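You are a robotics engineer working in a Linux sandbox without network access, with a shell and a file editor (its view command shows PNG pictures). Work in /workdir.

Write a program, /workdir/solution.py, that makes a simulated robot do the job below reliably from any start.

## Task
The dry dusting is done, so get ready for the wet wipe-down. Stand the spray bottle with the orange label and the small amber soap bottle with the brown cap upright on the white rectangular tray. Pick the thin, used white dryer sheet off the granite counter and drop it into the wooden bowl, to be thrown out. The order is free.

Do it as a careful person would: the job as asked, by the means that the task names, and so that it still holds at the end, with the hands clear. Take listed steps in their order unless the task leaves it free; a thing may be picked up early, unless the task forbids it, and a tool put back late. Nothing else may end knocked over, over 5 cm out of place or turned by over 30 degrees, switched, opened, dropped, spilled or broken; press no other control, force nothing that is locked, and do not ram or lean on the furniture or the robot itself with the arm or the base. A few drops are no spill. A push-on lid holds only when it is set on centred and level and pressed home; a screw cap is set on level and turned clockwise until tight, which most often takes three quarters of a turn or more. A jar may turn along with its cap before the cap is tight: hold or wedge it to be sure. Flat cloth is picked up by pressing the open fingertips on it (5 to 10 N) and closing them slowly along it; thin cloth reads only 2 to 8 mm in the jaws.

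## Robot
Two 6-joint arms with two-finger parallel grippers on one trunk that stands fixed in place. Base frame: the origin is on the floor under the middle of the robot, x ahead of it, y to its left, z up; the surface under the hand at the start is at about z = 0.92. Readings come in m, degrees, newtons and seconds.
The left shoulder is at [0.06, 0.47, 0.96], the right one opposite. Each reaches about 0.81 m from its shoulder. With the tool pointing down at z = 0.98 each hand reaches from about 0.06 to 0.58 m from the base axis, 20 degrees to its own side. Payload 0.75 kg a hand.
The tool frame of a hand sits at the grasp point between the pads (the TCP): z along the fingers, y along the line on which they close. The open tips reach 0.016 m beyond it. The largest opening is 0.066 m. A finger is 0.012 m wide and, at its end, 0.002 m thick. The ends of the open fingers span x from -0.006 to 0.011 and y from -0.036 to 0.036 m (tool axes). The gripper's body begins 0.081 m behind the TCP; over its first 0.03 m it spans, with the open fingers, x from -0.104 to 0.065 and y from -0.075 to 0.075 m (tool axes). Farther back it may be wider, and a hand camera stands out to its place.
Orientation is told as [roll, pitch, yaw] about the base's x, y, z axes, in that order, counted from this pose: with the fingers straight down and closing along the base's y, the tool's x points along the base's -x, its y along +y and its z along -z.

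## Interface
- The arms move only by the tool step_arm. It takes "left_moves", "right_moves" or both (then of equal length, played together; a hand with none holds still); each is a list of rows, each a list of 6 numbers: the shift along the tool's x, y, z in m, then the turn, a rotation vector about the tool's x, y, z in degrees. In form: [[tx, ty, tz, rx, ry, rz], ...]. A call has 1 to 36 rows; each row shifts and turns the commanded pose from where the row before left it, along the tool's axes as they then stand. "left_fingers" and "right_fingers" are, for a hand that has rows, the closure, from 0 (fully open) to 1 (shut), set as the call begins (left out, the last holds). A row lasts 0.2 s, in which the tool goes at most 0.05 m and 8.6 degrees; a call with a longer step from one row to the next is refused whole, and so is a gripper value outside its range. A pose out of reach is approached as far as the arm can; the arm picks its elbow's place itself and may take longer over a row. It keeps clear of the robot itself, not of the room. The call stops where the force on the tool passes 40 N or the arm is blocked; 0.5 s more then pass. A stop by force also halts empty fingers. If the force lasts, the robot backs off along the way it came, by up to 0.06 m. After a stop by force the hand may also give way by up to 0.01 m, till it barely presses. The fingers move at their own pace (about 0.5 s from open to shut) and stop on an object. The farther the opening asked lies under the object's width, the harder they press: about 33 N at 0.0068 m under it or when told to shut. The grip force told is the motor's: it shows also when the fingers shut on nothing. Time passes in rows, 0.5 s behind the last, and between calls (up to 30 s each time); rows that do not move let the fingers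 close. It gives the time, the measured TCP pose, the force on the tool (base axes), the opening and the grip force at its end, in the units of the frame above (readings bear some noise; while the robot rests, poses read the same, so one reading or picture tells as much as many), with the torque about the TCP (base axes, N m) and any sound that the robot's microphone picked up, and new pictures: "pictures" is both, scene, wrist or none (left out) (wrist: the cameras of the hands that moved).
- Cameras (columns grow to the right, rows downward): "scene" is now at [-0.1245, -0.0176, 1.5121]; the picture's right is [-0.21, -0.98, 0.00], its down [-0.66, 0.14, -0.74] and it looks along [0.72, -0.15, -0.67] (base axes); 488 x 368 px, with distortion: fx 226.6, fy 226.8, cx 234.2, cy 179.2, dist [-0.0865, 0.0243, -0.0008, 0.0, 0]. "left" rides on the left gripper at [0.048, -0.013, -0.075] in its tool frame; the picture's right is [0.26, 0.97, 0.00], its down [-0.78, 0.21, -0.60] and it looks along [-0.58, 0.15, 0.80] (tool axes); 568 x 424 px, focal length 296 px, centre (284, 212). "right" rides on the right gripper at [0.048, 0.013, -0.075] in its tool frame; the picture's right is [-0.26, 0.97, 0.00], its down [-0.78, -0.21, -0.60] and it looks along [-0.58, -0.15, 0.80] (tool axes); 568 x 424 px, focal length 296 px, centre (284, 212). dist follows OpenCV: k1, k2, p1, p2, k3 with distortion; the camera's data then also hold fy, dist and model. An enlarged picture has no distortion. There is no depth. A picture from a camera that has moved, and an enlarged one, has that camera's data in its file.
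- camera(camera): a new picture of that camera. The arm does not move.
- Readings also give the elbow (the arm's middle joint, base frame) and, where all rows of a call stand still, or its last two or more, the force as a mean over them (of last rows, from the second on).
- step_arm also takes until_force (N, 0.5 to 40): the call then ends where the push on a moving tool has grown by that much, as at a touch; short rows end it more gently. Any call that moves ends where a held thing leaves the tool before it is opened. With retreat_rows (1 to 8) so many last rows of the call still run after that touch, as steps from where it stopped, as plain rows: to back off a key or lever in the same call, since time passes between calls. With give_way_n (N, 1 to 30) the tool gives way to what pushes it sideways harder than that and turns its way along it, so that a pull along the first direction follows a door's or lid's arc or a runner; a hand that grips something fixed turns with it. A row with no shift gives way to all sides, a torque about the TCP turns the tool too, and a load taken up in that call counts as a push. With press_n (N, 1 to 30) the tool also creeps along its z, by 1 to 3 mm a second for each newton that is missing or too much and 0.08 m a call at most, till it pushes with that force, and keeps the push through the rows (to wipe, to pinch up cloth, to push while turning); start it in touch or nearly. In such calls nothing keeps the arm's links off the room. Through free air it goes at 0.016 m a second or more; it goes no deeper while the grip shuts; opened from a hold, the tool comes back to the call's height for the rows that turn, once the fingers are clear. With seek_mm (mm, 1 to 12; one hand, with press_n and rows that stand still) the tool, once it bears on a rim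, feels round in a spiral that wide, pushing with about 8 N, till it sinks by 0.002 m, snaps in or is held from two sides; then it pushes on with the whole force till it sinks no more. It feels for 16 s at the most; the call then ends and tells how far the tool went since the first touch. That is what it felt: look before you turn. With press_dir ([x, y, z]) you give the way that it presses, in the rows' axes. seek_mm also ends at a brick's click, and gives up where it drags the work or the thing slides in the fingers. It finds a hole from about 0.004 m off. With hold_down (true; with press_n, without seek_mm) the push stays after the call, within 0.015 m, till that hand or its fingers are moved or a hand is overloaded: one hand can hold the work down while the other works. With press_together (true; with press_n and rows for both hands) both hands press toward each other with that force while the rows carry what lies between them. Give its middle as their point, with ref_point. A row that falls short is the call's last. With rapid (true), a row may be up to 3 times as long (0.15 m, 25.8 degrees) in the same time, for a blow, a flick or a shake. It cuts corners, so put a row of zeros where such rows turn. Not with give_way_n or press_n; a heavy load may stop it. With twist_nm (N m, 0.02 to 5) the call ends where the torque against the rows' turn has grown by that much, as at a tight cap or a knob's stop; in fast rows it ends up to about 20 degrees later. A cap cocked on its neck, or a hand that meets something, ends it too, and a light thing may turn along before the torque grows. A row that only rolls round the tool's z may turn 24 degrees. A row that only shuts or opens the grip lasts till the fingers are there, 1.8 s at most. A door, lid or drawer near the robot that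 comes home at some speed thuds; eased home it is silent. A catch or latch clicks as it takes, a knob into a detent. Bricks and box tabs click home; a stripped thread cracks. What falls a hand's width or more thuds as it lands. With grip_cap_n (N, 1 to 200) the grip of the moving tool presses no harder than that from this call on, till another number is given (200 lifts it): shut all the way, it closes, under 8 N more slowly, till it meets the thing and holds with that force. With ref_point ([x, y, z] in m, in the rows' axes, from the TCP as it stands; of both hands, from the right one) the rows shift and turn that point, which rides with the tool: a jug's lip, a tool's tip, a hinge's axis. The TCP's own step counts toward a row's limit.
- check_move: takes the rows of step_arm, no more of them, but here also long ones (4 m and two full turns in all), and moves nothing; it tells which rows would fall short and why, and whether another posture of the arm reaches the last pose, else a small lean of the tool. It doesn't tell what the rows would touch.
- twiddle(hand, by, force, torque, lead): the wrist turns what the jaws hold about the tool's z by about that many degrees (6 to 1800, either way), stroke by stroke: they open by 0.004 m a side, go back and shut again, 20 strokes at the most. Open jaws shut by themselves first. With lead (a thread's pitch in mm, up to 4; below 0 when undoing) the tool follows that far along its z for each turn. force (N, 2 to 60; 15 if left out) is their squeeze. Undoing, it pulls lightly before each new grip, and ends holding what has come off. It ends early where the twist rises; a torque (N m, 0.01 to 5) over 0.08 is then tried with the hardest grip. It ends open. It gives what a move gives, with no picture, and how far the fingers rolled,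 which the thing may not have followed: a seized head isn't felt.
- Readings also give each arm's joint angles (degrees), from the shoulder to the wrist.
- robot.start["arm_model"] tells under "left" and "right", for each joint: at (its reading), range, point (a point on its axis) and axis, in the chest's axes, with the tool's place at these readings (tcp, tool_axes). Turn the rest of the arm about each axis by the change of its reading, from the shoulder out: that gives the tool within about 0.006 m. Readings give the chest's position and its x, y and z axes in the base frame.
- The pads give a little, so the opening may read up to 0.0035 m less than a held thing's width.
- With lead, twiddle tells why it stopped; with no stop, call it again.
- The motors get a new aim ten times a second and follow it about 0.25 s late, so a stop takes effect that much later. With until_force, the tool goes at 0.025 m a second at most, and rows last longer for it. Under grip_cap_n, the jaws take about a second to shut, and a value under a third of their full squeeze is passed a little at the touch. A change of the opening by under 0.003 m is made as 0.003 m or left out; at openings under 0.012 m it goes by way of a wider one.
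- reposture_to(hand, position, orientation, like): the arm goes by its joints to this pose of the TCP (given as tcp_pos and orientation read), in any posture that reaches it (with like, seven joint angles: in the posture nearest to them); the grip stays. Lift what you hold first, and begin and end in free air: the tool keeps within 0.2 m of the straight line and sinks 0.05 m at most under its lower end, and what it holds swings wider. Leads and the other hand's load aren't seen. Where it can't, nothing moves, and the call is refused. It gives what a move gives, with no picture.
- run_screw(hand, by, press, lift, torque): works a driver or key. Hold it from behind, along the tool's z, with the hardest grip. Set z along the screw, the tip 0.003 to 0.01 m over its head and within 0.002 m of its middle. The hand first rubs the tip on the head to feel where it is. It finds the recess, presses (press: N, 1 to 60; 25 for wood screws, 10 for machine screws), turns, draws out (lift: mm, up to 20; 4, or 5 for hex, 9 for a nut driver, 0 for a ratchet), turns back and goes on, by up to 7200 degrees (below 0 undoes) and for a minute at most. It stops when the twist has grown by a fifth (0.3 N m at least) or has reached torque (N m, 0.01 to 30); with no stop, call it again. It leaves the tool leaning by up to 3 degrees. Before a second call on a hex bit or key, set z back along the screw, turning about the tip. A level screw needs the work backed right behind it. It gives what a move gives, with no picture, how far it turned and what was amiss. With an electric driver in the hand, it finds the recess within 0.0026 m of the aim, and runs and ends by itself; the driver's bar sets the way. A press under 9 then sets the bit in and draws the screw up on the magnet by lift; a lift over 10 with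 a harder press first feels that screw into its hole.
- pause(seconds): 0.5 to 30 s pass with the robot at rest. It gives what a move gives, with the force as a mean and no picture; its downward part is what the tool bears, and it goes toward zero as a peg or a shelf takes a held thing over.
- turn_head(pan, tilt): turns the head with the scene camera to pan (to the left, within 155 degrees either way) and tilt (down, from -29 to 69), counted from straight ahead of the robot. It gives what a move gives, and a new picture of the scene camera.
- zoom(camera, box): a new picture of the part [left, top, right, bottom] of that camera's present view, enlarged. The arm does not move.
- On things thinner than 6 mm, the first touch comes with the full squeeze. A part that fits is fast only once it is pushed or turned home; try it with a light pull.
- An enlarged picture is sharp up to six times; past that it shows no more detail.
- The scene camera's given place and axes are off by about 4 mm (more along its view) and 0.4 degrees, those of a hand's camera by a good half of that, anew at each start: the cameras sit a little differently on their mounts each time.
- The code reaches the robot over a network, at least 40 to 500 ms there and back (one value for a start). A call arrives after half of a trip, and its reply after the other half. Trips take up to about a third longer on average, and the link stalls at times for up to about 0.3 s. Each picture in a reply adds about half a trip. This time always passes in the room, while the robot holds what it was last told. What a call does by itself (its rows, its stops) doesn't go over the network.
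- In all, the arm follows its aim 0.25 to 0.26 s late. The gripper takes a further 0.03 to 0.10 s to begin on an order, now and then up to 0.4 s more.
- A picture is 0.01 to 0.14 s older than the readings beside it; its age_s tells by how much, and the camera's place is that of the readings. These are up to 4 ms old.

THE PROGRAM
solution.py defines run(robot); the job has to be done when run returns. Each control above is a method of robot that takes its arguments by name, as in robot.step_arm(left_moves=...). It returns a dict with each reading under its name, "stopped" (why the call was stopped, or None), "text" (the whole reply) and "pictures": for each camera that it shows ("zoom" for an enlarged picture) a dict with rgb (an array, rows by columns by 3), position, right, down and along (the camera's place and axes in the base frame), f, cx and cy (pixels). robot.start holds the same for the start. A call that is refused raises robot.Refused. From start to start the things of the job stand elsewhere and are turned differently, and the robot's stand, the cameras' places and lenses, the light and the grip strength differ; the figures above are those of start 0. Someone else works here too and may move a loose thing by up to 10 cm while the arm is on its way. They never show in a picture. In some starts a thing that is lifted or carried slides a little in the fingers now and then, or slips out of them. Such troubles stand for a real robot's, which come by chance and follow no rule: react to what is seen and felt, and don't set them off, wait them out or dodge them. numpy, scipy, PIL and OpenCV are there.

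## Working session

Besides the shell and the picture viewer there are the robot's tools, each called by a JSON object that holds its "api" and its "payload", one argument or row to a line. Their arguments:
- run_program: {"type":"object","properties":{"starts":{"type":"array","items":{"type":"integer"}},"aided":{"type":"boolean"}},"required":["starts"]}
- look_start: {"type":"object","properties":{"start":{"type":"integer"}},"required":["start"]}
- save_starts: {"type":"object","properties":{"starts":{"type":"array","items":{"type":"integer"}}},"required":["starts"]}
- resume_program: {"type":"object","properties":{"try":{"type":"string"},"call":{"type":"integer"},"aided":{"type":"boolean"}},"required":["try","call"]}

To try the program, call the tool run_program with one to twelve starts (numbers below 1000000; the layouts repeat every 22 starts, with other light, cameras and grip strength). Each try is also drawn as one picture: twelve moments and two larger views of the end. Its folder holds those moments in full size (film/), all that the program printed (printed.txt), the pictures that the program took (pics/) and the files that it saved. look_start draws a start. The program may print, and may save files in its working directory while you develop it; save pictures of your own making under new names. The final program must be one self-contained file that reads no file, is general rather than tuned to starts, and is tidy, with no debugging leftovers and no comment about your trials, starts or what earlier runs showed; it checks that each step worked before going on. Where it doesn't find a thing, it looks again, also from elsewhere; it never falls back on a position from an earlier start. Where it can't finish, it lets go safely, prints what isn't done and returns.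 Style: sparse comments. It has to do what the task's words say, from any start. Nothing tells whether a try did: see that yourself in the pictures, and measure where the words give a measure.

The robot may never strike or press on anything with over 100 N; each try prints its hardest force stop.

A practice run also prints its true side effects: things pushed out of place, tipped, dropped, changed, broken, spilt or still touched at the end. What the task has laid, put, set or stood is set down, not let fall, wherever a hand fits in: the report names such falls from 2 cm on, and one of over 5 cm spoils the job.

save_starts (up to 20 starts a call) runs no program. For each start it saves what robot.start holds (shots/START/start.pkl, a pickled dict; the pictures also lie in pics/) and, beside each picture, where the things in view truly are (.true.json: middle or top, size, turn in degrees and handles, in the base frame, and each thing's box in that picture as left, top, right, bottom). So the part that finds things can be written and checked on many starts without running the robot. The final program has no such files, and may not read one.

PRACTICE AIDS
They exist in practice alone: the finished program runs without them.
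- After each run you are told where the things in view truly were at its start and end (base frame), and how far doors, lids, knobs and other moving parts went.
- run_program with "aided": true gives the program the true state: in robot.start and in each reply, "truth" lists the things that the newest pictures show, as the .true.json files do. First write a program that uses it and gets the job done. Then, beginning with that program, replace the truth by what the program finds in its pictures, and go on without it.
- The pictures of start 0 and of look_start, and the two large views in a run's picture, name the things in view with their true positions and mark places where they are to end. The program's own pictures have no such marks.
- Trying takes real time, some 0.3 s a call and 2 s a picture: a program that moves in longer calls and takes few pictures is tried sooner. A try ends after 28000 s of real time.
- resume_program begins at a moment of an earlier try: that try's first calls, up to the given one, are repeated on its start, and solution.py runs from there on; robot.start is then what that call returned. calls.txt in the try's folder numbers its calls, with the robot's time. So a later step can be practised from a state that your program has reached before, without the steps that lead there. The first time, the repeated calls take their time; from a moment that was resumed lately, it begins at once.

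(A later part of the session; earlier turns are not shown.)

{"api": "run_program", "payload": {
  "starts": [68,69,70,71,72,73,74,75,76,77,78]
}}

```text
start 68: the program ran to its end; ended at 140 s after 117 calls; force stops 0; side effects: none; picture: runs/017_start68/film.png
truly, at the start (base frame, m): surface spray bottle middle [0.34, -0.17, 1.011], turned 180.0 degrees; decor riser top [0.42, -0.3, 0.959], turned 0.0 degrees; soap bottle middle [0.557, -0.078, 0.99], turned -72.0 degrees; used dryer sheet middle [0.371, -0.004, 0.925], its own corners [[0.339, -0.118, 0.933], [0.43, -0.101, 0.92], [0.392, 0.077, 0.955], [0.411, 0.068, 0.932]], 62% lying open; wooden bowl middle [0.37, 0.35, 0.946], turned -123.0 degrees; surface spray head middle [0.346, -0.17, 1.039], turned 180.0 degrees; surface spray nozzle middle [0.381, -0.17, 1.131], turned to -0.0 degrees (shut -90.0, open 0.0); decor riser middle [0.42, -0.3, 0.94], turned 0.0 degrees; flip lid middle [0.557, -0.078, 1.067], turned to -0.0 degrees (shut 0.0, open 150.0); cap middle [0.557, -0.078, 1.055], turned -72.0 degrees; window spray trigger middle [0.561, 0.265, 1.137], turned to -0.0 degrees (shut 0.0, open 17.0); window spray head middle [0.59, 0.267, 1.061], turned 4.0 degrees; window spray bottle middle [0.598, 0.268, 1.032], turned 4.0 degrees; degreaser spray head middle [0.674, 0.258, 1.058], turned 76.0 degrees; degreaser spray trigger middle [0.669, 0.237, 1.139], turned to -0.0 degrees (shut 0.0, open 17.0)
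truly, at the end (base frame, m): surface spray bottle middle [0.478, -0.295, 1.051], turned 161.0 degrees; decor riser top [0.42, -0.3, 0.959], turned 0.0 degrees; soap bottle middle [0.363, -0.301, 1.03], turned -68.0 degrees; used dryer sheet middle [0.368, 0.358, 0.94], its own corners [[0.351, 0.275, 0.95], [0.432, 0.295, 0.959], [0.379, 0.39, 0.97], [0.398, 0.392, 0.952]], 39% lying open; wooden bowl middle [0.37, 0.35, 0.946], turned -123.0 degrees; flip lid middle [0.362, -0.301, 1.107], turned to -0.0 degrees (shut 0.0, open 150.0); cap middle [0.363, -0.301, 1.095], turned -68.0 degrees; surface spray head middle [0.483, -0.297, 1.079], turned 161.0 degrees; surface spray nozzle middle [0.517, -0.309, 1.171], turned to -0.0 degrees (shut -90.0, open 0.0); surface spray trigger middle [0.504, -0.304, 1.143], turned to -0.0 degrees (shut 0.0, open 17.0); window spray nozzle middle [0.546, 0.264, 1.166], turned to -0.0 degrees (shut -90.0, open 0.0); window spray trigger middle [0.561, 0.265, 1.137], turned to -0.0 degrees (shut 0.0, open 17.0); decor riser middle [0.42, -0.3, 0.94], turned 0.0 degrees; window spray head middle [0.59, 0.267, 1.061], turned 4.0 degrees; countertop bin middle [0.565, -0.605, 0.995], turned 0.0 degrees
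truly, parts that move: surface spray nozzle turns from -90 (shut) to 0 (open) degrees: -0 at the start, -0 to -0 on the way, -0 at the end; flip lid turns from 0 (shut) to 150 (open) degrees: -0 at the start, -0 to -0 on the way, -0 at the end; window spray trigger turns from 0 (shut) to 17 (open) degrees: -0 at the start, -0 to -0 on the way, -0 at the end; degreaser spray trigger turns from 0 (shut) to 17 (open) degrees: -0 at the start, -0 to -0 on the way, -0 at the end; window spray nozzle turns from -90 (shut) to 0 (open) degrees: -0 at the start, -0 to -0 on the way, -0 at the end; surface spray trigger turns from 0 (shut) to 17 (open) degrees: -0 at the start, -0 to -0 on the way, -0 at the end; box flap turns from 0 (shut) to 170 (open) degrees: -0 at the start, -0 to -0 on the way, -0 at the end
the right hand takes the spray bottle
the right hand takes the soap bottle
the left hand takes the dryer sheet
done: both bottles stand on the tray and the dryer sheet is in the bowl

start 69: the program ran to its end; ended at 154 s after 116 calls; force stops 0; side effects: none; picture: runs/017_start69/film.png
truly, at the start (base frame, m): surface spray bottle middle [0.34, 0.08, 1.011], turned 180.0 degrees; decor riser top [0.42, -0.05, 0.959], turned 0.0 degrees; soap bottle middle [0.483, 0.194, 0.99], turned 31.0 degrees; used dryer sheet middle [0.371, 0.246, 0.925], its own corners [[0.339, 0.132, 0.933], [0.43, 0.149, 0.92], [0.392, 0.327, 0.955], [0.411, 0.318, 0.932]], 62% lying open; wooden bowl middle [0.305, 0.476, 0.946], turned 86.0 degrees; surface spray head middle [0.346, 0.08, 1.039], turned 180.0 degrees; flip lid middle [0.483, 0.194, 1.067], turned to -0.0 degrees (shut 0.0, open 150.0); cap middle [0.483, 0.194, 1.055], turned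 31.0 degrees; countertop bin middle [0.565, -0.355, 0.995], turned 0.0 degrees; window spray head middle [0.59, 0.517, 1.061], turned 4.0 degrees; window spray bottle middle [0.598, 0.518, 1.032], turned 4.0 degrees; decor riser middle [0.42, -0.05, 0.94], turned 0.0 degrees; microfibre rag middle [0.664, 0.267, 0.927], its own corners [[0.737, 0.299, 0.933], [0.722, 0.324, 0.928], [0.729, 0.324, 0.923], [0.728, 0.311, 0.935]], 26% lying open; box flap middle [0.706, 0.428, 1.056], turned to -0.0 degrees (shut 0.0, open 170.0); cleaning caddy middle [0.671, 0.457, 1.002], turned -6.0 degrees
truly, at the end (base frame, m): surface spray bottle middle [0.47, -0.049, 1.051], turned 175.0 degrees; decor riser top [0.42, -0.05, 0.959], turned 0.0 degrees; soap bottle middle [0.37, -0.052, 1.03], turned 17.0 degrees; used dryer sheet middle [0.302, 0.476, 0.938], its own corners [[0.313, 0.396, 0.953], [0.374, 0.432, 0.956], [0.304, 0.514, 0.967], [0.324, 0.521, 0.949]], 37% lying open; wooden bowl middle [0.305, 0.476, 0.946], turned 86.0 degrees; window spray nozzle middle [0.546, 0.514, 1.166], turned to -0.0 degrees (shut -90.0, open 0.0); window spray trigger middle [0.561, 0.515, 1.137], turned to -0.0 degrees (shut 0.0, open 17.0); window spray head middle [0.59, 0.517, 1.061], turned 4.0 degrees; degreaser spray nozzle middle [0.666, 0.475, 1.166], turned to -90.0 degrees (shut -90.0, open 0.0); countertop bin middle [0.565, -0.355, 0.995], turned 0.0 degrees; window spray bottle middle [0.598, 0.518, 1.032], turned 4.0 degrees; degreaser spray trigger middle [0.669, 0.487, 1.139], turned to -0.0 degrees (shut 0.0, open 17.0); degreaser spray head middle [0.674, 0.508, 1.058], turned 76.0 degrees; flip lid middle [0.37, -0.052, 1.107], turned to -0.0 degrees (shut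 0.0, open 150.0)
truly, parts that move: flip lid turns from 0 (shut) to 150 (open) degrees: -0 at the start, -0 to -0 on the way, -0 at the end; box flap turns from 0 (shut) to 170 (open) degrees: -0 at the start, -0 to -0 on the way, -0 at the end; window spray trigger turns from 0 (shut) to 17 (open) degrees: -0 at the start, -0 to -0 on the way, -0 at the end; degreaser spray trigger turns from 0 (shut) to 17 (open) degrees: -0 at the start, -0 to -0 on the way, -0 at the end; window spray nozzle turns from -90 (shut) to 0 (open) degrees: -0 at the start, -0 to -0 on the way, -0 at the end; degreaser spray nozzle turns from -90 (shut) to 0 (open) degrees: -90 at the start, -90 to -90 on the way, -90 at the end; surface spray nozzle turns from -90 (shut) to 0 (open) degrees: -0 at the start, -0 to -0 on the way, -0 at the end; surface spray trigger turns from 0 (shut) to 17 (open) degrees: -0 at the start, -0 to -0 on the way, -0 at the end
the right hand takes the spray bottle
the left hand takes the soap bottle
the left hand takes the dryer sheet
done: both bottles stand on the tray and the dryer sheet is in the bowl

start 70: the program ran to its end; ended at 147 s after 118 calls; force stops 0; side effects: none; picture: runs/017_start70/film.png
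truly, at the start (base frame, m): surface spray bottle middle [0.39, -0.02, 1.011], turned 180.0 degrees; decor riser top [0.47, -0.15, 0.959], turned 0.0 degrees; soap bottle middle [0.608, 0.024, 0.99], turned 55.0 degrees; used dryer sheet middle [0.421, 0.146, 0.925], its own corners [[0.389, 0.032, 0.933], [0.48, 0.049, 0.92], [0.442, 0.227, 0.955], [0.461, 0.218, 0.932]], 62% lying open; wooden bowl middle [0.416, 0.484, 0.946], turned 25.0 degrees; surface spray head middle [0.396, -0.02, 1.039], turned 180.0 degrees; surface spray trigger middle [0.418, -0.02, 1.103], turned to -0.0 degrees (shut 0.0, open 17.0); surface spray nozzle middle [0.431, -0.02, 1.131], turned to -0.0 degrees (shut -90.0, open 0.0); decor riser middle [0.47, -0.15, 0.94], turned 0.0 degrees; flip lid middle [0.608, 0.024, 1.067], turned to -0.0 degrees (shut 0.0, open 150.0); cap middle [0.608, 0.024, 1.055], turned 55.0 degrees
truly, at the end (base frame, m): surface spray bottle middle [0.524, -0.148, 1.051], turned 158.0 degrees; decor riser top [0.47, -0.15, 0.959], turned 0.0 degrees; soap bottle middle [0.414, -0.151, 1.03], turned 56.0 degrees; used dryer sheet middle [0.418, 0.483, 0.938], its own corners [[0.421, 0.403, 0.96], [0.49, 0.441, 0.963], [0.414, 0.541, 0.963], [0.439, 0.529, 0.952]], 39% lying open; wooden bowl middle [0.416, 0.484, 0.946], turned 25.0 degrees; flip lid middle [0.414, -0.151, 1.107], turned to -0.0 degrees (shut 0.0, open 150.0); cap middle [0.414, -0.151, 1.095], turned 56.0 degrees; window spray trigger middle [0.611, 0.415, 1.137], turned to -0.0 degrees (shut 0.0, open 17.0); window spray head middle [0.64, 0.417, 1.061], turned 4.0 degrees; surface spray head middle [0.529, -0.15, 1.079], turned 158.0 degrees; surface spray nozzle middle [0.562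, -0.164, 1.171], turned to -0.0 degrees (shut -90.0, open 0.0); surface spray trigger middle [0.55, -0.159, 1.143], turned to -0.0 degrees (shut 0.0, open 17.0)
truly, parts that move: surface spray trigger turns from 0 (shut) to 17 (open) degrees: -0 at the start, -0 to -0 on the way, -0 at the end; surface spray nozzle turns from -90 (shut) to 0 (open) degrees: -0 at the start, -0 to -0 on the way, -0 at the end; flip lid turns from 0 (shut) to 150 (open) degrees: -0 at the start, -0 to -0 on the way, -0 at the end; window spray trigger turns from 0 (shut) to 17 (open) degrees: -0 at the start, -0 to -0 on the way, -0 at the end; window spray nozzle turns from -90 (shut) to 0 (open) degrees: -0 at the start, -0 to -0 on the way, -0 at the end; box flap turns from 0 (shut) to 170 (open) degrees: -0 at the start, -0 to -0 on the way, -0 at the end; degreaser spray trigger turns from 0 (shut) to 17 (open) degrees: -0 at the start, -0 to -0 on the way, -0 at the end; refill spray trigger turns from 0 (shut) to 17 (open) degrees: -0 at the start, -0 to -0 on the way, -0 at the end
the right hand takes the spray bottle
the left hand takes the soap bottle
the left hand takes the dryer sheet
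done: both bottles stand on the tray and the dryer sheet is in the bowl

start 71: the program ran to its end; ended at 153 s after 115 calls; force stops 0; side effects: none; picture: runs/017_start71/film.png
truly, at the start (base frame, m): surface spray bottle middle [0.39, 0.03, 1.011], turned 180.0 degrees; decor riser top [0.47, -0.1, 0.959], turned 0.0 degrees; soap bottle middle [0.579, 0.21, 0.99], turned 109.0 degrees; used dryer sheet middle [0.421, 0.196, 0.925], its own corners [[0.389, 0.082, 0.933], [0.48, 0.099, 0.92], [0.442, 0.277, 0.955], [0.461, 0.268, 0.932]], 62% lying open; wooden bowl middle [0.393, 0.432, 0.946], turned -18.0 degrees; surface spray head middle [0.396, 0.03, 1.039], turned 180.0 degrees; surface spray trigger middle [0.418, 0.03, 1.103], turned to -0.0 degrees (shut 0.0, open 17.0); flip lid middle [0.579, 0.21, 1.067], turned to -0.0 degrees (shut 0.0, open 150.0); cap middle [0.579, 0.21, 1.055], turned 108.0 degrees; countertop bin middle [0.615, -0.405, 0.995], turned 0.0 degrees; decor riser middle [0.47, -0.1, 0.94], turned 0.0 degrees
truly, at the end (base frame, m): surface spray bottle middle [0.525, -0.1, 1.051], turned 177.0 degrees; decor riser top [0.47, -0.1, 0.959], turned 0.0 degrees; soap bottle middle [0.418, -0.1, 1.03], turned 63.0 degrees; used dryer sheet middle [0.391, 0.436, 0.939], its own corners [[0.403, 0.357, 0.952], [0.467, 0.399, 0.953], [0.4, 0.471, 0.964], [0.417, 0.473, 0.948]], 38% lying open; wooden bowl middle [0.393, 0.432, 0.946], turned -18.0 degrees; window spray trigger middle [0.611, 0.465, 1.137], turned to -0.0 degrees (shut 0.0, open 17.0); window spray head middle [0.64, 0.467, 1.061], turned 4.0 degrees; flip lid middle [0.418, -0.1, 1.107], turned to -0.0 degrees (shut 0.0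, open 150.0); cap middle [0.418, -0.1, 1.095], turned 63.0 degrees
truly, parts that move: surface spray trigger turns from 0 (shut) to 17 (open) degrees: -0 at the start, -0 to -0 on the way, -0 at the end; flip lid turns from 0 (shut) to 150 (open) degrees: -0 at the start, -0 to -0 on the way, -0 at the end; window spray trigger turns from 0 (shut) to 17 (open) degrees: -0 at the start, -0 to -0 on the way, -0 at the end; window spray nozzle turns from -90 (shut) to 0 (open) degrees: -0 at the start, -0 to -0 on the way, -0 at the end; surface spray nozzle turns from -90 (shut) to 0 (open) degrees: -0 at the start, -0 to -0 on the way, -0 at the end; degreaser spray trigger turns from 0 (shut) to 17 (open) degrees: -0 at the start, -0 to -0 on the way, -0 at the end; box flap turns from 0 (shut) to 170 (open) degrees: -0 at the start, -0 to -0 on the way, -0 at the end; degreaser spray nozzle turns from -90 (shut) to 0 (open) degrees: -90 at the start, -90 to -90 on the way, -90 at the end
the right hand takes the spray bottle
the left hand takes the soap bottle
the left hand takes the dryer sheet
done: both bottles stand on the tray and the dryer sheet is in the bowl

start 72: the program ran to its end; ended at 143 s after 118 calls; force stops 0; side effects: none; picture: runs/017_start72/film.png
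truly, at the start (base frame, m): surface spray bottle middle [0.44, -0.17, 1.011], turned 180.0 degrees; decor riser top [0.52, -0.3, 0.959], turned 0.0 degrees; soap bottle middle [0.648, -0.088, 0.99], turned 7.0 degrees; used dryer sheet middle [0.471, -0.004, 0.925], its own corners [[0.439, -0.118, 0.933], [0.53, -0.101, 0.92], [0.492, 0.077, 0.955], [0.511, 0.068, 0.932]], 62% lying open; wooden bowl middle [0.5, 0.298, 0.946], turned -179.0 degrees; surface spray head middle [0.446, -0.17, 1.039], turned 180.0 degrees; surface spray nozzle middle [0.481, -0.17, 1.131], turned to -0.0 degrees (shut -90.0, open 0.0); decor riser middle [0.52, -0.3, 0.94], turned 0.0 degrees; flip lid middle [0.648, -0.088, 1.067], turned to -0.0 degrees (shut 0.0, open 150.0); cap middle [0.648, -0.088, 1.055], turned 7.0 degrees; window spray head middle [0.69, 0.267, 1.061], turned 4.0 degrees
truly, at the end (base frame, m): surface spray bottle middle [0.581, -0.298, 1.051], turned 154.0 degrees; soap bottle middle [0.483, -0.302, 1.03], turned 6.0 degrees; used dryer sheet middle [0.503, 0.31, 0.945], its own corners [[0.477, 0.231, 0.954], [0.548, 0.243, 0.96], [0.525, 0.334, 0.977], [0.54, 0.325, 0.962]], 36% lying open; wooden bowl middle [0.5, 0.298, 0.946], turned -179.0 degrees; flip lid middle [0.483, -0.302, 1.107], turned to -0.0 degrees (shut 0.0, open 150.0); cap middle [0.483, -0.302, 1.095], turned 6.0 degrees; surface spray head middle [0.586, -0.3, 1.079], turned 154.0 degrees; surface spray trigger middle [0.606, -0.31, 1.143], turned to -0.0 degrees (shut 0.0, open 17.0); surface spray nozzle middle [0.618, -0.316, 1.171], turned to -0.0 degrees (shut -90.0, open 0.0); decor riser middle [0.52, -0.3, 0.94], turned 0.0 degrees; window spray nozzle middle [0.646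, 0.264, 1.166], turned to -0.0 degrees (shut -90.0, open 0.0)
truly, parts that move: surface spray nozzle turns from -90 (shut) to 0 (open) degrees: -0 at the start, -0 to -0 on the way, -0 at the end; flip lid turns from 0 (shut) to 150 (open) degrees: -0 at the start, -0 to -0 on the way, -0 at the end; window spray nozzle turns from -90 (shut) to 0 (open) degrees: -0 at the start, -0 to -0 on the way, -0 at the end; surface spray trigger turns from 0 (shut) to 17 (open) degrees: -0 at the start, -0 to -0 on the way, -0 at the end; box flap turns from 0 (shut) to 170 (open) degrees: -0 at the start, -0 to -0 on the way, -0 at the end; window spray trigger turns from 0 (shut) to 17 (open) degrees: -0 at the start, -0 to -0 on the way, -0 at the end; degreaser spray trigger turns from 0 (shut) to 17 (open) degrees: -0 at the start, -0 to -0 on the way, -0 at the end; refill spray trigger turns from 0 (shut) to 17 (open) degrees: -0 at the start, -0 to -0 on the way, -0 at the end
the right hand takes the spray bottle
the right hand takes the soap bottle
the left hand takes the dryer sheet
done: both bottles stand on the tray and the dryer sheet is in the bowl

start 73: the program ran to its end; ended at 168 s after 113 calls; force stops 0; side effects: none; picture: runs/017_start73/film.png
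truly, at the start (base frame, m): surface spray bottle middle [0.34, 0.03, 1.011], turned 180.0 degrees; decor riser top [0.42, -0.1, 0.959], turned 0.0 degrees; soap bottle middle [0.425, 0.036, 0.99], turned -139.0 degrees; used dryer sheet middle [0.371, 0.196, 0.925], its own corners [[0.339, 0.082, 0.933], [0.43, 0.099, 0.92], [0.392, 0.277, 0.955], [0.411, 0.268, 0.932]], 62% lying open; wooden bowl middle [0.354, 0.518, 0.946], turned 145.0 degrees; surface spray head middle [0.346, 0.03, 1.039], turned 180.0 degrees; flip lid middle [0.425, 0.036, 1.067], turned to -0.0 degrees (shut 0.0, open 150.0); window spray trigger middle [0.561, 0.465, 1.137], turned to -0.0 degrees (shut 0.0, open 17.0); countertop bin middle [0.565, -0.405, 0.995], turned 0.0 degrees; window spray head middle [0.59, 0.467, 1.061], turned 4.0 degrees; window spray bottle middle [0.598, 0.468, 1.032], turned 4.0 degrees; box flap middle [0.706, 0.378, 1.056], turned to -0.0 degrees (shut 0.0, open 170.0); cleaning caddy middle [0.671, 0.407, 1.002], turned -6.0 degrees; microfibre rag middle [0.664, 0.217, 0.927], its own corners [[0.737, 0.249, 0.933], [0.722, 0.274, 0.928], [0.729, 0.274, 0.923], [0.728, 0.261, 0.935]], 26% lying open; degreaser spray bottle middle [0.675, 0.463, 1.031], turned 76.0 degrees; dusting mitt middle [0.704, 0.337, 0.971]
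truly, at the end (base frame, m): surface spray bottle middle [0.475, -0.097, 1.051], turned -180.0 degrees; decor riser top [0.42, -0.1, 0.959], turned 0.0 degrees; soap bottle middle [0.365, -0.104, 1.03], turned -146.0 degrees; used dryer sheet middle [0.353, 0.51, 0.938], its own corners [[0.357, 0.434, 0.957], [0.409, 0.46, 0.959], [0.368, 0.561, 0.961], [0.388, 0.552, 0.942]], 34% lying open; wooden bowl middle [0.354, 0.518, 0.946], turned 145.0 degrees; window spray nozzle middle [0.546, 0.464, 1.166], turned to -0.0 degrees (shut -90.0, open 0.0); window spray trigger middle [0.561, 0.465, 1.137], turned to -0.0 degrees (shut 0.0, open 17.0); window spray head middle [0.59, 0.467, 1.061], turned 4.0 degrees; flip lid middle [0.365, -0.104, 1.107], turned to -0.0 degrees (shut 0.0, open 150.0); cap middle [0.365, -0.104, 1.095], turned -146.0 degrees; countertop bin middle [0.565, -0.405, 0.995], turned 0.0 degrees; window spray bottle middle [0.598, 0.468, 1.032], turned 4.0 degrees; surface spray head middle [0.481, -0.097, 1.079], turned -180.0 degrees; degreaser spray trigger middle [0.669, 0.437, 1.139], turned to -0.0 degrees (shut 0.0, open 17.0); degreaser spray head middle [0.674, 0.458, 1.058], turned 76.0 degrees
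truly, parts that move: flip lid turns from 0 (shut) to 150 (open) degrees: -0 at the start, -0 to -0 on the way, -0 at the end; window spray trigger turns from 0 (shut) to 17 (open) degrees: -0 at the start, -0 to -0 on the way, -0 at the end; box flap turns from 0 (shut) to 170 (open) degrees: -0 at the start, -0 to -0 on the way, -0 at the end; window spray nozzle turns from -90 (shut) to 0 (open) degrees: -0 at the start, -0 to -0 on the way, -0 at the end; degreaser spray trigger turns from 0 (shut) to 17 (open) degrees: -0 at the start, -0 to -0 on the way, -0 at the end; degreaser spray nozzle turns from -90 (shut) to 0 (open) degrees: -90 at the start, -90 to -90 on the way, -90 at the end; surface spray nozzle turns from -90 (shut) to 0 (open) degrees: -0 at the start, -0 to -0 on the way, -0 at the end; surface spray trigger turns from 0 (shut) to 17 (open) degrees: -0 at the start, -0 to -0 on the way, -0 at the end
the right hand takes the spray bottle
the left hand takes the soap bottle
the left hand takes the dryer sheet
done: both bottles stand on the tray and the dryer sheet is in the bowl

start 74: the program ran to its end; ended at 146 s after 116 calls; force stops 0; side effects: none; picture: runs/017_start74/film.png
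truly, at the start (base frame, m): surface spray bottle middle [0.34, 0.03, 1.011], turned 180.0 degrees; decor riser top [0.42, -0.1, 0.959], turned 0.0 degrees; soap bottle middle [0.521, 0.055, 0.99], turned 149.0 degrees; used dryer sheet middle [0.371, 0.196, 0.925], its own corners [[0.339, 0.082, 0.933], [0.43, 0.099, 0.92], [0.392, 0.277, 0.955], [0.411, 0.268, 0.932]], 62% lying open; wooden bowl middle [0.372, 0.427, 0.946], turned 85.0 degrees; surface spray head middle [0.346, 0.03, 1.039], turned 180.0 degrees; flip lid middle [0.521, 0.055, 1.067], turned to -0.0 degrees (shut 0.0, open 150.0); cap middle [0.521, 0.055, 1.055], turned 149.0 degrees; countertop bin middle [0.565, -0.405, 0.995], turned 0.0 degrees; decor riser middle [0.42, -0.1, 0.94], turned 0.0 degrees; window spray bottle middle [0.598, 0.468, 1.032], turned 4.0 degrees
truly, at the end (base frame, m): surface spray bottle middle [0.471, -0.101, 1.051], turned 169.0 degrees; decor riser top [0.42, -0.1, 0.959], turned 0.0 degrees; soap bottle middle [0.369, -0.103, 1.03], turned 135.0 degrees; used dryer sheet middle [0.377, 0.426, 0.937], its own corners [[0.391, 0.353, 0.967], [0.451, 0.4, 0.956], [0.369, 0.471, 0.966], [0.4, 0.465, 0.951]], 35% lying open; wooden bowl middle [0.372, 0.427, 0.946], turned 85.0 degrees; window spray nozzle middle [0.546, 0.464, 1.166], turned to -0.0 degrees (shut -90.0, open 0.0); window spray trigger middle [0.561, 0.465, 1.137], turned to -0.0 degrees (shut 0.0, open 17.0); window spray head middle [0.59, 0.467, 1.061], turned 4.0 degrees; flip lid middle [0.37, -0.103, 1.107], turned to -0.0 degrees (shut 0.0, open 150.0); cap middle [0.369, -0.103, 1.095], turned 135.0 degrees; surface spray head middle [0.477, -0.102, 1.079], turned 169.0 degrees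; countertop bin middle [0.565, -0.405, 0.995], turned 0.0 degrees; window spray bottle middle [0.598, 0.468, 1.032], turned 4.0 degrees; degreaser spray trigger middle [0.669, 0.437, 1.139], turned to -0.0 degrees (shut 0.0, open 17.0); surface spray nozzle middle [0.511, -0.109, 1.171], turned to -0.0 degrees (shut -90.0, open 0.0); surface spray trigger middle [0.499, -0.107, 1.143], turned to -0.0 degrees (shut 0.0, open 17.0)
truly, parts that move: flip lid turns from 0 (shut) to 150 (open) degrees: -0 at the start, -0 to -0 on the way, -0 at the end; window spray nozzle turns from -90 (shut) to 0 (open) degrees: -0 at the start, -0 to -0 on the way, -0 at the end; window spray trigger turns from 0 (shut) to 17 (open) degrees: -0 at the start, -0 to -0 on the way, -0 at the end; degreaser spray trigger turns from 0 (shut) to 17 (open) degrees: -0 at the start, -0 to -0 on the way, -0 at the end; degreaser spray nozzle turns from -90 (shut) to 0 (open) degrees: -90 at the start, -90 to -90 on the way, -90 at the end; surface spray nozzle turns from -90 (shut) to 0 (open) degrees: -0 at the start, -0 to -0 on the way, -0 at the end; surface spray trigger turns from 0 (shut) to 17 (open) degrees: -0 at the start, -0 to -0 on the way, -0 at the end; box flap turns from 0 (shut) to 170 (open) degrees: -0 at the start, -0 to -0 on the way, -0 at the end
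the right hand takes the spray bottle
the left hand takes the soap bottle
the left hand takes the dryer sheet
done: both bottles stand on the tray and the dryer sheet is in the bowl

start 75: the program ran to its end; ended at 131 s after 116 calls; force stops 0; side effects: none; picture: runs/017_start75/film.png
truly, at the start (base frame, m): surface spray bottle middle [0.39, -0.22, 1.011], turned 180.0 degrees; decor riser top [0.47, -0.35, 0.959], turned 0.0 degrees; soap bottle middle [0.663, -0.193, 0.99], turned -56.0 degrees; used dryer sheet middle [0.421, -0.054, 0.925], its own corners [[0.389, -0.168, 0.933], [0.48, -0.151, 0.92], [0.442, 0.027, 0.955], [0.461, 0.018, 0.932]], 62% lying open; wooden bowl middle [0.439, 0.259, 0.946], turned -24.0 degrees; surface spray head middle [0.396, -0.22, 1.039], turned 180.0 degrees; surface spray nozzle middle [0.431, -0.22, 1.131], turned to -0.0 degrees (shut -90.0, open 0.0); decor riser middle [0.47, -0.35, 0.94], turned 0.0 degrees; window spray nozzle middle [0.596, 0.214, 1.166], turned to -0.0 degrees (shut -90.0, open 0.0); window spray trigger middle [0.611, 0.215, 1.137], turned to -0.0 degrees (shut 0.0, open 17.0); flip lid middle [0.663, -0.193, 1.067], turned to -0.0 degrees (shut 0.0, open 150.0); cap middle [0.663, -0.193, 1.055], turned -56.0 degrees; window spray head middle [0.64, 0.217, 1.061], turned 4.0 degrees
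truly, at the end (base frame, m): surface spray bottle middle [0.419, -0.352, 1.051], turned 163.0 degrees; soap bottle middle [0.525, -0.354, 1.03], turned -82.0 degrees; used dryer sheet middle [0.442, 0.273, 0.944], its own corners [[0.458, 0.193, 0.948], [0.508, 0.231, 0.961], [0.444, 0.299, 0.978], [0.468, 0.294, 0.962]], 34% lying open; wooden bowl middle [0.439, 0.259, 0.946], turned -24.0 degrees; surface spray head middle [0.425, -0.353, 1.079], turned 163.0 degrees; surface spray nozzle middle [0.458, -0.364, 1.171], turned to -0.0 degrees (shut -90.0, open 0.0); surface spray trigger middle [0.446, -0.36, 1.143], turned to -0.0 degrees (shut 0.0, open 17.0); flip lid middle [0.525, -0.354, 1.107], turned to -0.0 degrees (shut 0.0, open 150.0); cap middle [0.525, -0.354, 1.095], turned -82.0 degrees; decor riser middle [0.47, -0.35, 0.94], turned 0.0 degrees; window spray nozzle middle [0.596, 0.214, 1.166], turned to -0.0 degrees (shut -90.0, open 0.0); window spray trigger middle [0.611, 0.215, 1.137], turned to -0.0 degrees (shut 0.0, open 17.0)
truly, parts that move: surface spray nozzle turns from -90 (shut) to 0 (open) degrees: -0 at the start, -0 to -0 on the way, -0 at the end; window spray nozzle turns from -90 (shut) to 0 (open) degrees: -0 at the start, -0 to -0 on the way, -0 at the end; window spray trigger turns from 0 (shut) to 17 (open) degrees: -0 at the start, -0 to -0 on the way, -0 at the end; flip lid turns from 0 (shut) to 150 (open) degrees: -0 at the start, -0 to -0 on the way, -0 at the end; surface spray trigger turns from 0 (shut) to 17 (open) degrees: -0 at the start, -0 to -0 on the way, -0 at the end; box flap turns from 0 (shut) to 170 (open) degrees: -0 at the start, -0 to -0 on the way, -0 at the end; degreaser spray trigger turns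 from 0 (shut) to 17 (open) degrees: -0 at the start, -0 to -0 on the way, -0 at the end
the right hand takes the soap bottle
the right hand takes the spray bottle
the left hand takes the dryer sheet
done: both bottles stand on the tray and the dryer sheet is in the bowl

start 76: the program ran to its end; ended at 205 s after 140 calls; force stops 0; side effects: none; picture: runs/017_start76/film.png
truly, at the start (base frame, m): surface spray bottle middle [0.34, 0.03, 1.011], turned 180.0 degrees; decor riser top [0.42, -0.1, 0.959], turned 0.0 degrees; soap bottle middle [0.498, 0.196, 0.99], turned 123.0 degrees; used dryer sheet middle [0.371, 0.196, 0.925], its own corners [[0.339, 0.082, 0.933], [0.43, 0.099, 0.92], [0.392, 0.277, 0.955], [0.411, 0.268, 0.932]], 62% lying open; wooden bowl middle [0.386, 0.454, 0.946], turned 66.0 degrees; surface spray head middle [0.346, 0.03, 1.039], turned 180.0 degrees; flip lid middle [0.498, 0.196, 1.067], turned to -0.0 degrees (shut 0.0, open 150.0); cap middle [0.498, 0.196, 1.055], turned 123.0 degrees; countertop bin middle [0.565, -0.405, 0.995], turned 0.0 degrees; decor riser middle [0.42, -0.1, 0.94], turned 0.0 degrees; window spray bottle middle [0.598, 0.468, 1.032], turned 4.0 degrees
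truly, at the end (base frame, m): surface spray bottle middle [0.474, -0.099, 1.051], turned 168.0 degrees; decor riser top [0.42, -0.1, 0.959], turned 0.0 degrees; soap bottle middle [0.365, -0.104, 1.03], turned 165.0 degrees; used dryer sheet middle [0.385, 0.456, 0.94], its own corners [[0.379, 0.376, 0.957], [0.444, 0.404, 0.971], [0.395, 0.493, 0.966], [0.411, 0.499, 0.943]], 37% lying open; wooden bowl middle [0.386, 0.454, 0.946], turned 66.0 degrees; window spray nozzle middle [0.546, 0.464, 1.166], turned to -0.0 degrees (shut -90.0, open 0.0); window spray trigger middle [0.561, 0.465, 1.137], turned to -0.0 degrees (shut 0.0, open 17.0); window spray head middle [0.59, 0.467, 1.061], turned 4.0 degrees; flip lid middle [0.366, -0.103, 1.107], turned to -0.0 degrees (shut 0.0, open 150.0); cap middle [0.365, -0.104, 1.095], turned 165.0 degrees; countertop bin middle [0.565, -0.405, 0.995], turned 0.0 degrees; window spray bottle middle [0.598, 0.468, 1.032], turned 4.0 degrees; surface spray head middle [0.48, -0.101, 1.079], turned 168.0 degrees; degreaser spray trigger middle [0.669, 0.437, 1.139], turned to -0.0 degrees (shut 0.0, open 17.0); degreaser spray head middle [0.674, 0.458, 1.058], turned 76.0 degrees; surface spray nozzle middle [0.514, -0.108, 1.171], turned to -0.0 degrees (shut -90.0, open 0.0)
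truly, parts that move: flip lid turns from 0 (shut) to 150 (open) degrees: -0 at the start, -0 to -0 on the way, -0 at the end; window spray trigger turns from 0 (shut) to 17 (open) degrees: -0 at the start, -0 to -0 on the way, -0 at the end; degreaser spray trigger turns from 0 (shut) to 17 (open) degrees: -0 at the start, -0 to -0 on the way, -0 at the end; window spray nozzle turns from -90 (shut) to 0 (open) degrees: -0 at the start, -0 to -0 on the way, -0 at the end; degreaser spray nozzle turns from -90 (shut) to 0 (open) degrees: -90 at the start, -90 to -90 on the way, -90 at the end; surface spray nozzle turns from -90 (shut) to 0 (open) degrees: -0 at the start, -0 to -0 on the way, -0 at the end; surface spray trigger turns from 0 (shut) to 17 (open) degrees: -0 at the start, -0 to -0 on the way, -0 at the end; box flap turns from 0 (shut) to 170 (open) degrees: -0 at the start, -0 to -0 on the way, -0 at the end
the right hand takes the spray bottle
the left hand takes the soap bottle
the left arm was stopped: stopped in row 2 (left hand): the held thing left the tool; the commanded pose is now the measured one
the left hand takes the soap bottle
the left hand takes the dryer sheet
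done: both bottles stand on the tray and the dryer sheet is in the bowl

start 77: the program ran to its end; ended at 152 s after 114 calls; force stops 0; side effects: none; picture: runs/017_start77/film.png
truly, at the start (base frame, m): surface spray bottle middle [0.34, 0.03, 1.011], turned 180.0 degrees; decor riser top [0.42, -0.1, 0.959], turned 0.0 degrees; soap bottle middle [0.577, 0.04, 0.99], turned 154.0 degrees; used dryer sheet middle [0.371, 0.196, 0.925], its own corners [[0.339, 0.082, 0.933], [0.43, 0.099, 0.92], [0.392, 0.277, 0.955], [0.411, 0.268, 0.932]], 62% lying open; wooden bowl middle [0.399, 0.47, 0.946], turned -173.0 degrees; surface spray head middle [0.346, 0.03, 1.039], turned 180.0 degrees; countertop bin middle [0.565, -0.405, 0.995], turned 0.0 degrees; flip lid middle [0.577, 0.04, 1.067], turned to -0.0 degrees (shut 0.0, open 150.0); cap middle [0.577, 0.04, 1.055], turned 154.0 degrees; window spray head middle [0.59, 0.467, 1.061], turned 4.0 degrees; decor riser middle [0.42, -0.1, 0.94], turned 0.0 degrees; window spray bottle middle [0.598, 0.468, 1.032], turned 4.0 degrees
truly, at the end (base frame, m): surface spray bottle middle [0.471, -0.099, 1.051], turned 173.0 degrees; decor riser top [0.42, -0.1, 0.959], turned 0.0 degrees; soap bottle middle [0.37, -0.104, 1.03], turned 143.0 degrees; used dryer sheet middle [0.399, 0.478, 0.937], its own corners [[0.409, 0.397, 0.952], [0.476, 0.45, 0.949], [0.396, 0.519, 0.974], [0.421, 0.519, 0.953]], 38% lying open; wooden bowl middle [0.399, 0.47, 0.946], turned -173.0 degrees; window spray nozzle middle [0.546, 0.464, 1.166], turned to -0.0 degrees (shut -90.0, open 0.0); window spray trigger middle [0.561, 0.465, 1.137], turned to -0.0 degrees (shut 0.0, open 17.0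); window spray head middle [0.59, 0.467, 1.061], turned 4.0 degrees; flip lid middle [0.37, -0.103, 1.107], turned to -0.0 degrees (shut 0.0, open 150.0); cap middle [0.37, -0.104, 1.095], turned 143.0 degrees; countertop bin middle [0.565, -0.405, 0.995], turned 0.0 degrees; window spray bottle middle [0.598, 0.468, 1.032], turned 4.0 degrees; surface spray head middle [0.476, -0.1, 1.079], turned 173.0 degrees; degreaser spray trigger middle [0.669, 0.437, 1.139], turned to -0.0 degrees (shut 0.0, open 17.0); degreaser spray head middle [0.674, 0.458, 1.058], turned 76.0 degrees
truly, parts that move: flip lid turns from 0 (shut) to 150 (open) degrees: -0 at the start, -0 to -0 on the way, -0 at the end; window spray nozzle turns from -90 (shut) to 0 (open) degrees: -0 at the start, -0 to -0 on the way, -0 at the end; window spray trigger turns from 0 (shut) to 17 (open) degrees: -0 at the start, -0 to -0 on the way, -0 at the end; degreaser spray trigger turns from 0 (shut) to 17 (open) degrees: -0 at the start, -0 to -0 on the way, -0 at the end; degreaser spray nozzle turns from -90 (shut) to 0 (open) degrees: -90 at the start, -90 to -90 on the way, -90 at the end; surface spray nozzle turns from -90 (shut) to 0 (open) degrees: -0 at the start, -0 to -0 on the way, -0 at the end; surface spray trigger turns from 0 (shut) to 17 (open) degrees: -0 at the start, -0 to -0 on the way, -0 at the end; box flap turns from 0 (shut) to 170 (open) degrees: -0 at the start, -0 to -0 on the way, -0 at the end
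the right hand takes the spray bottle
the left hand takes the soap bottle
the left hand takes the dryer sheet
done: both bottles stand on the tray and the dryer sheet is in the bowl

start 78: the program ran to its end; ended at 137 s after 118 calls; force stops 0; side effects: none; picture: runs/017_start78/film.png
truly, at the start (base frame, m): surface spray bottle middle [0.39, 0.03, 1.011], turned 180.0 degrees; decor riser top [0.47, -0.1, 0.959], turned 0.0 degrees; soap bottle middle [0.537, 0.097, 0.99], turned -18.0 degrees; used dryer sheet middle [0.421, 0.196, 0.925], its own corners [[0.389, 0.082, 0.933], [0.48, 0.099, 0.92], [0.442, 0.277, 0.955], [0.461, 0.268, 0.932]], 62% lying open; wooden bowl middle [0.468, 0.453, 0.946], turned -86.0 degrees; surface spray head middle [0.396, 0.03, 1.039], turned 180.0 degrees; flip lid middle [0.537, 0.097, 1.067], turned to -0.0 degrees (shut 0.0, open 150.0); cap middle [0.537, 0.097, 1.055], turned -18.0 degrees; countertop bin middle [0.615, -0.405, 0.995], turned 0.0 degrees; decor riser middle [0.47, -0.1, 0.94], turned 0.0 degrees
truly, at the end (base frame, m): surface spray bottle middle [0.52, -0.1, 1.051], turned 164.0 degrees; decor riser top [0.47, -0.1, 0.959], turned 0.0 degrees; soap bottle middle [0.417, -0.098, 1.03], turned -28.0 degrees; used dryer sheet middle [0.458, 0.448, 0.937], its own corners [[0.504, 0.381, 0.952], [0.544, 0.447, 0.942], [0.447, 0.48, 0.967], [0.463, 0.495, 0.946]], 38% lying open; wooden bowl middle [0.468, 0.453, 0.946], turned -86.0 degrees; window spray nozzle middle [0.596, 0.464, 1.166], turned to -0.0 degrees (shut -90.0, open 0.0); window spray trigger middle [0.611, 0.465, 1.137], turned to -0.0 degrees (shut 0.0, open 17.0); window spray head middle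 [0.64, 0.467, 1.061], turned 4.0 degrees; flip lid middle [0.417, -0.099, 1.107], turned to -0.0 degrees (shut 0.0, open 150.0); cap middle [0.417, -0.098, 1.095], turned -28.0 degrees
truly, parts that move: flip lid turns from 0 (shut) to 150 (open) degrees: -0 at the start, -0 to -0 on the way, -0 at the end; window spray nozzle turns from -90 (shut) to 0 (open) degrees: -0 at the start, -0 to -0 on the way, -0 at the end; window spray trigger turns from 0 (shut) to 17 (open) degrees: -0 at the start, -0 to -0 on the way, -0 at the end; surface spray nozzle turns from -90 (shut) to 0 (open) degrees: -0 at the start, -0 to -0 on the way, -0 at the end; surface spray trigger turns from 0 (shut) to 17 (open) degrees: -0 at the start, -0 to -0 on the way, -0 at the end; box flap turns from 0 (shut) to 170 (open) degrees: -0 at the start, -0 to -0 on the way, -0 at the end; degreaser spray trigger turns from 0 (shut) to 17 (open) degrees: -0 at the start, -0 to -0 on the way, -0 at the end; refill spray trigger turns from 0 (shut) to 17 (open) degrees: -0 at the start, -0 to -0 on the way, -0 at the end
the right hand takes the spray bottle
the left hand takes the soap bottle
the left hand takes the dryer sheet
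done: both bottles stand on the tray and the dryer sheet is in the bowl
```

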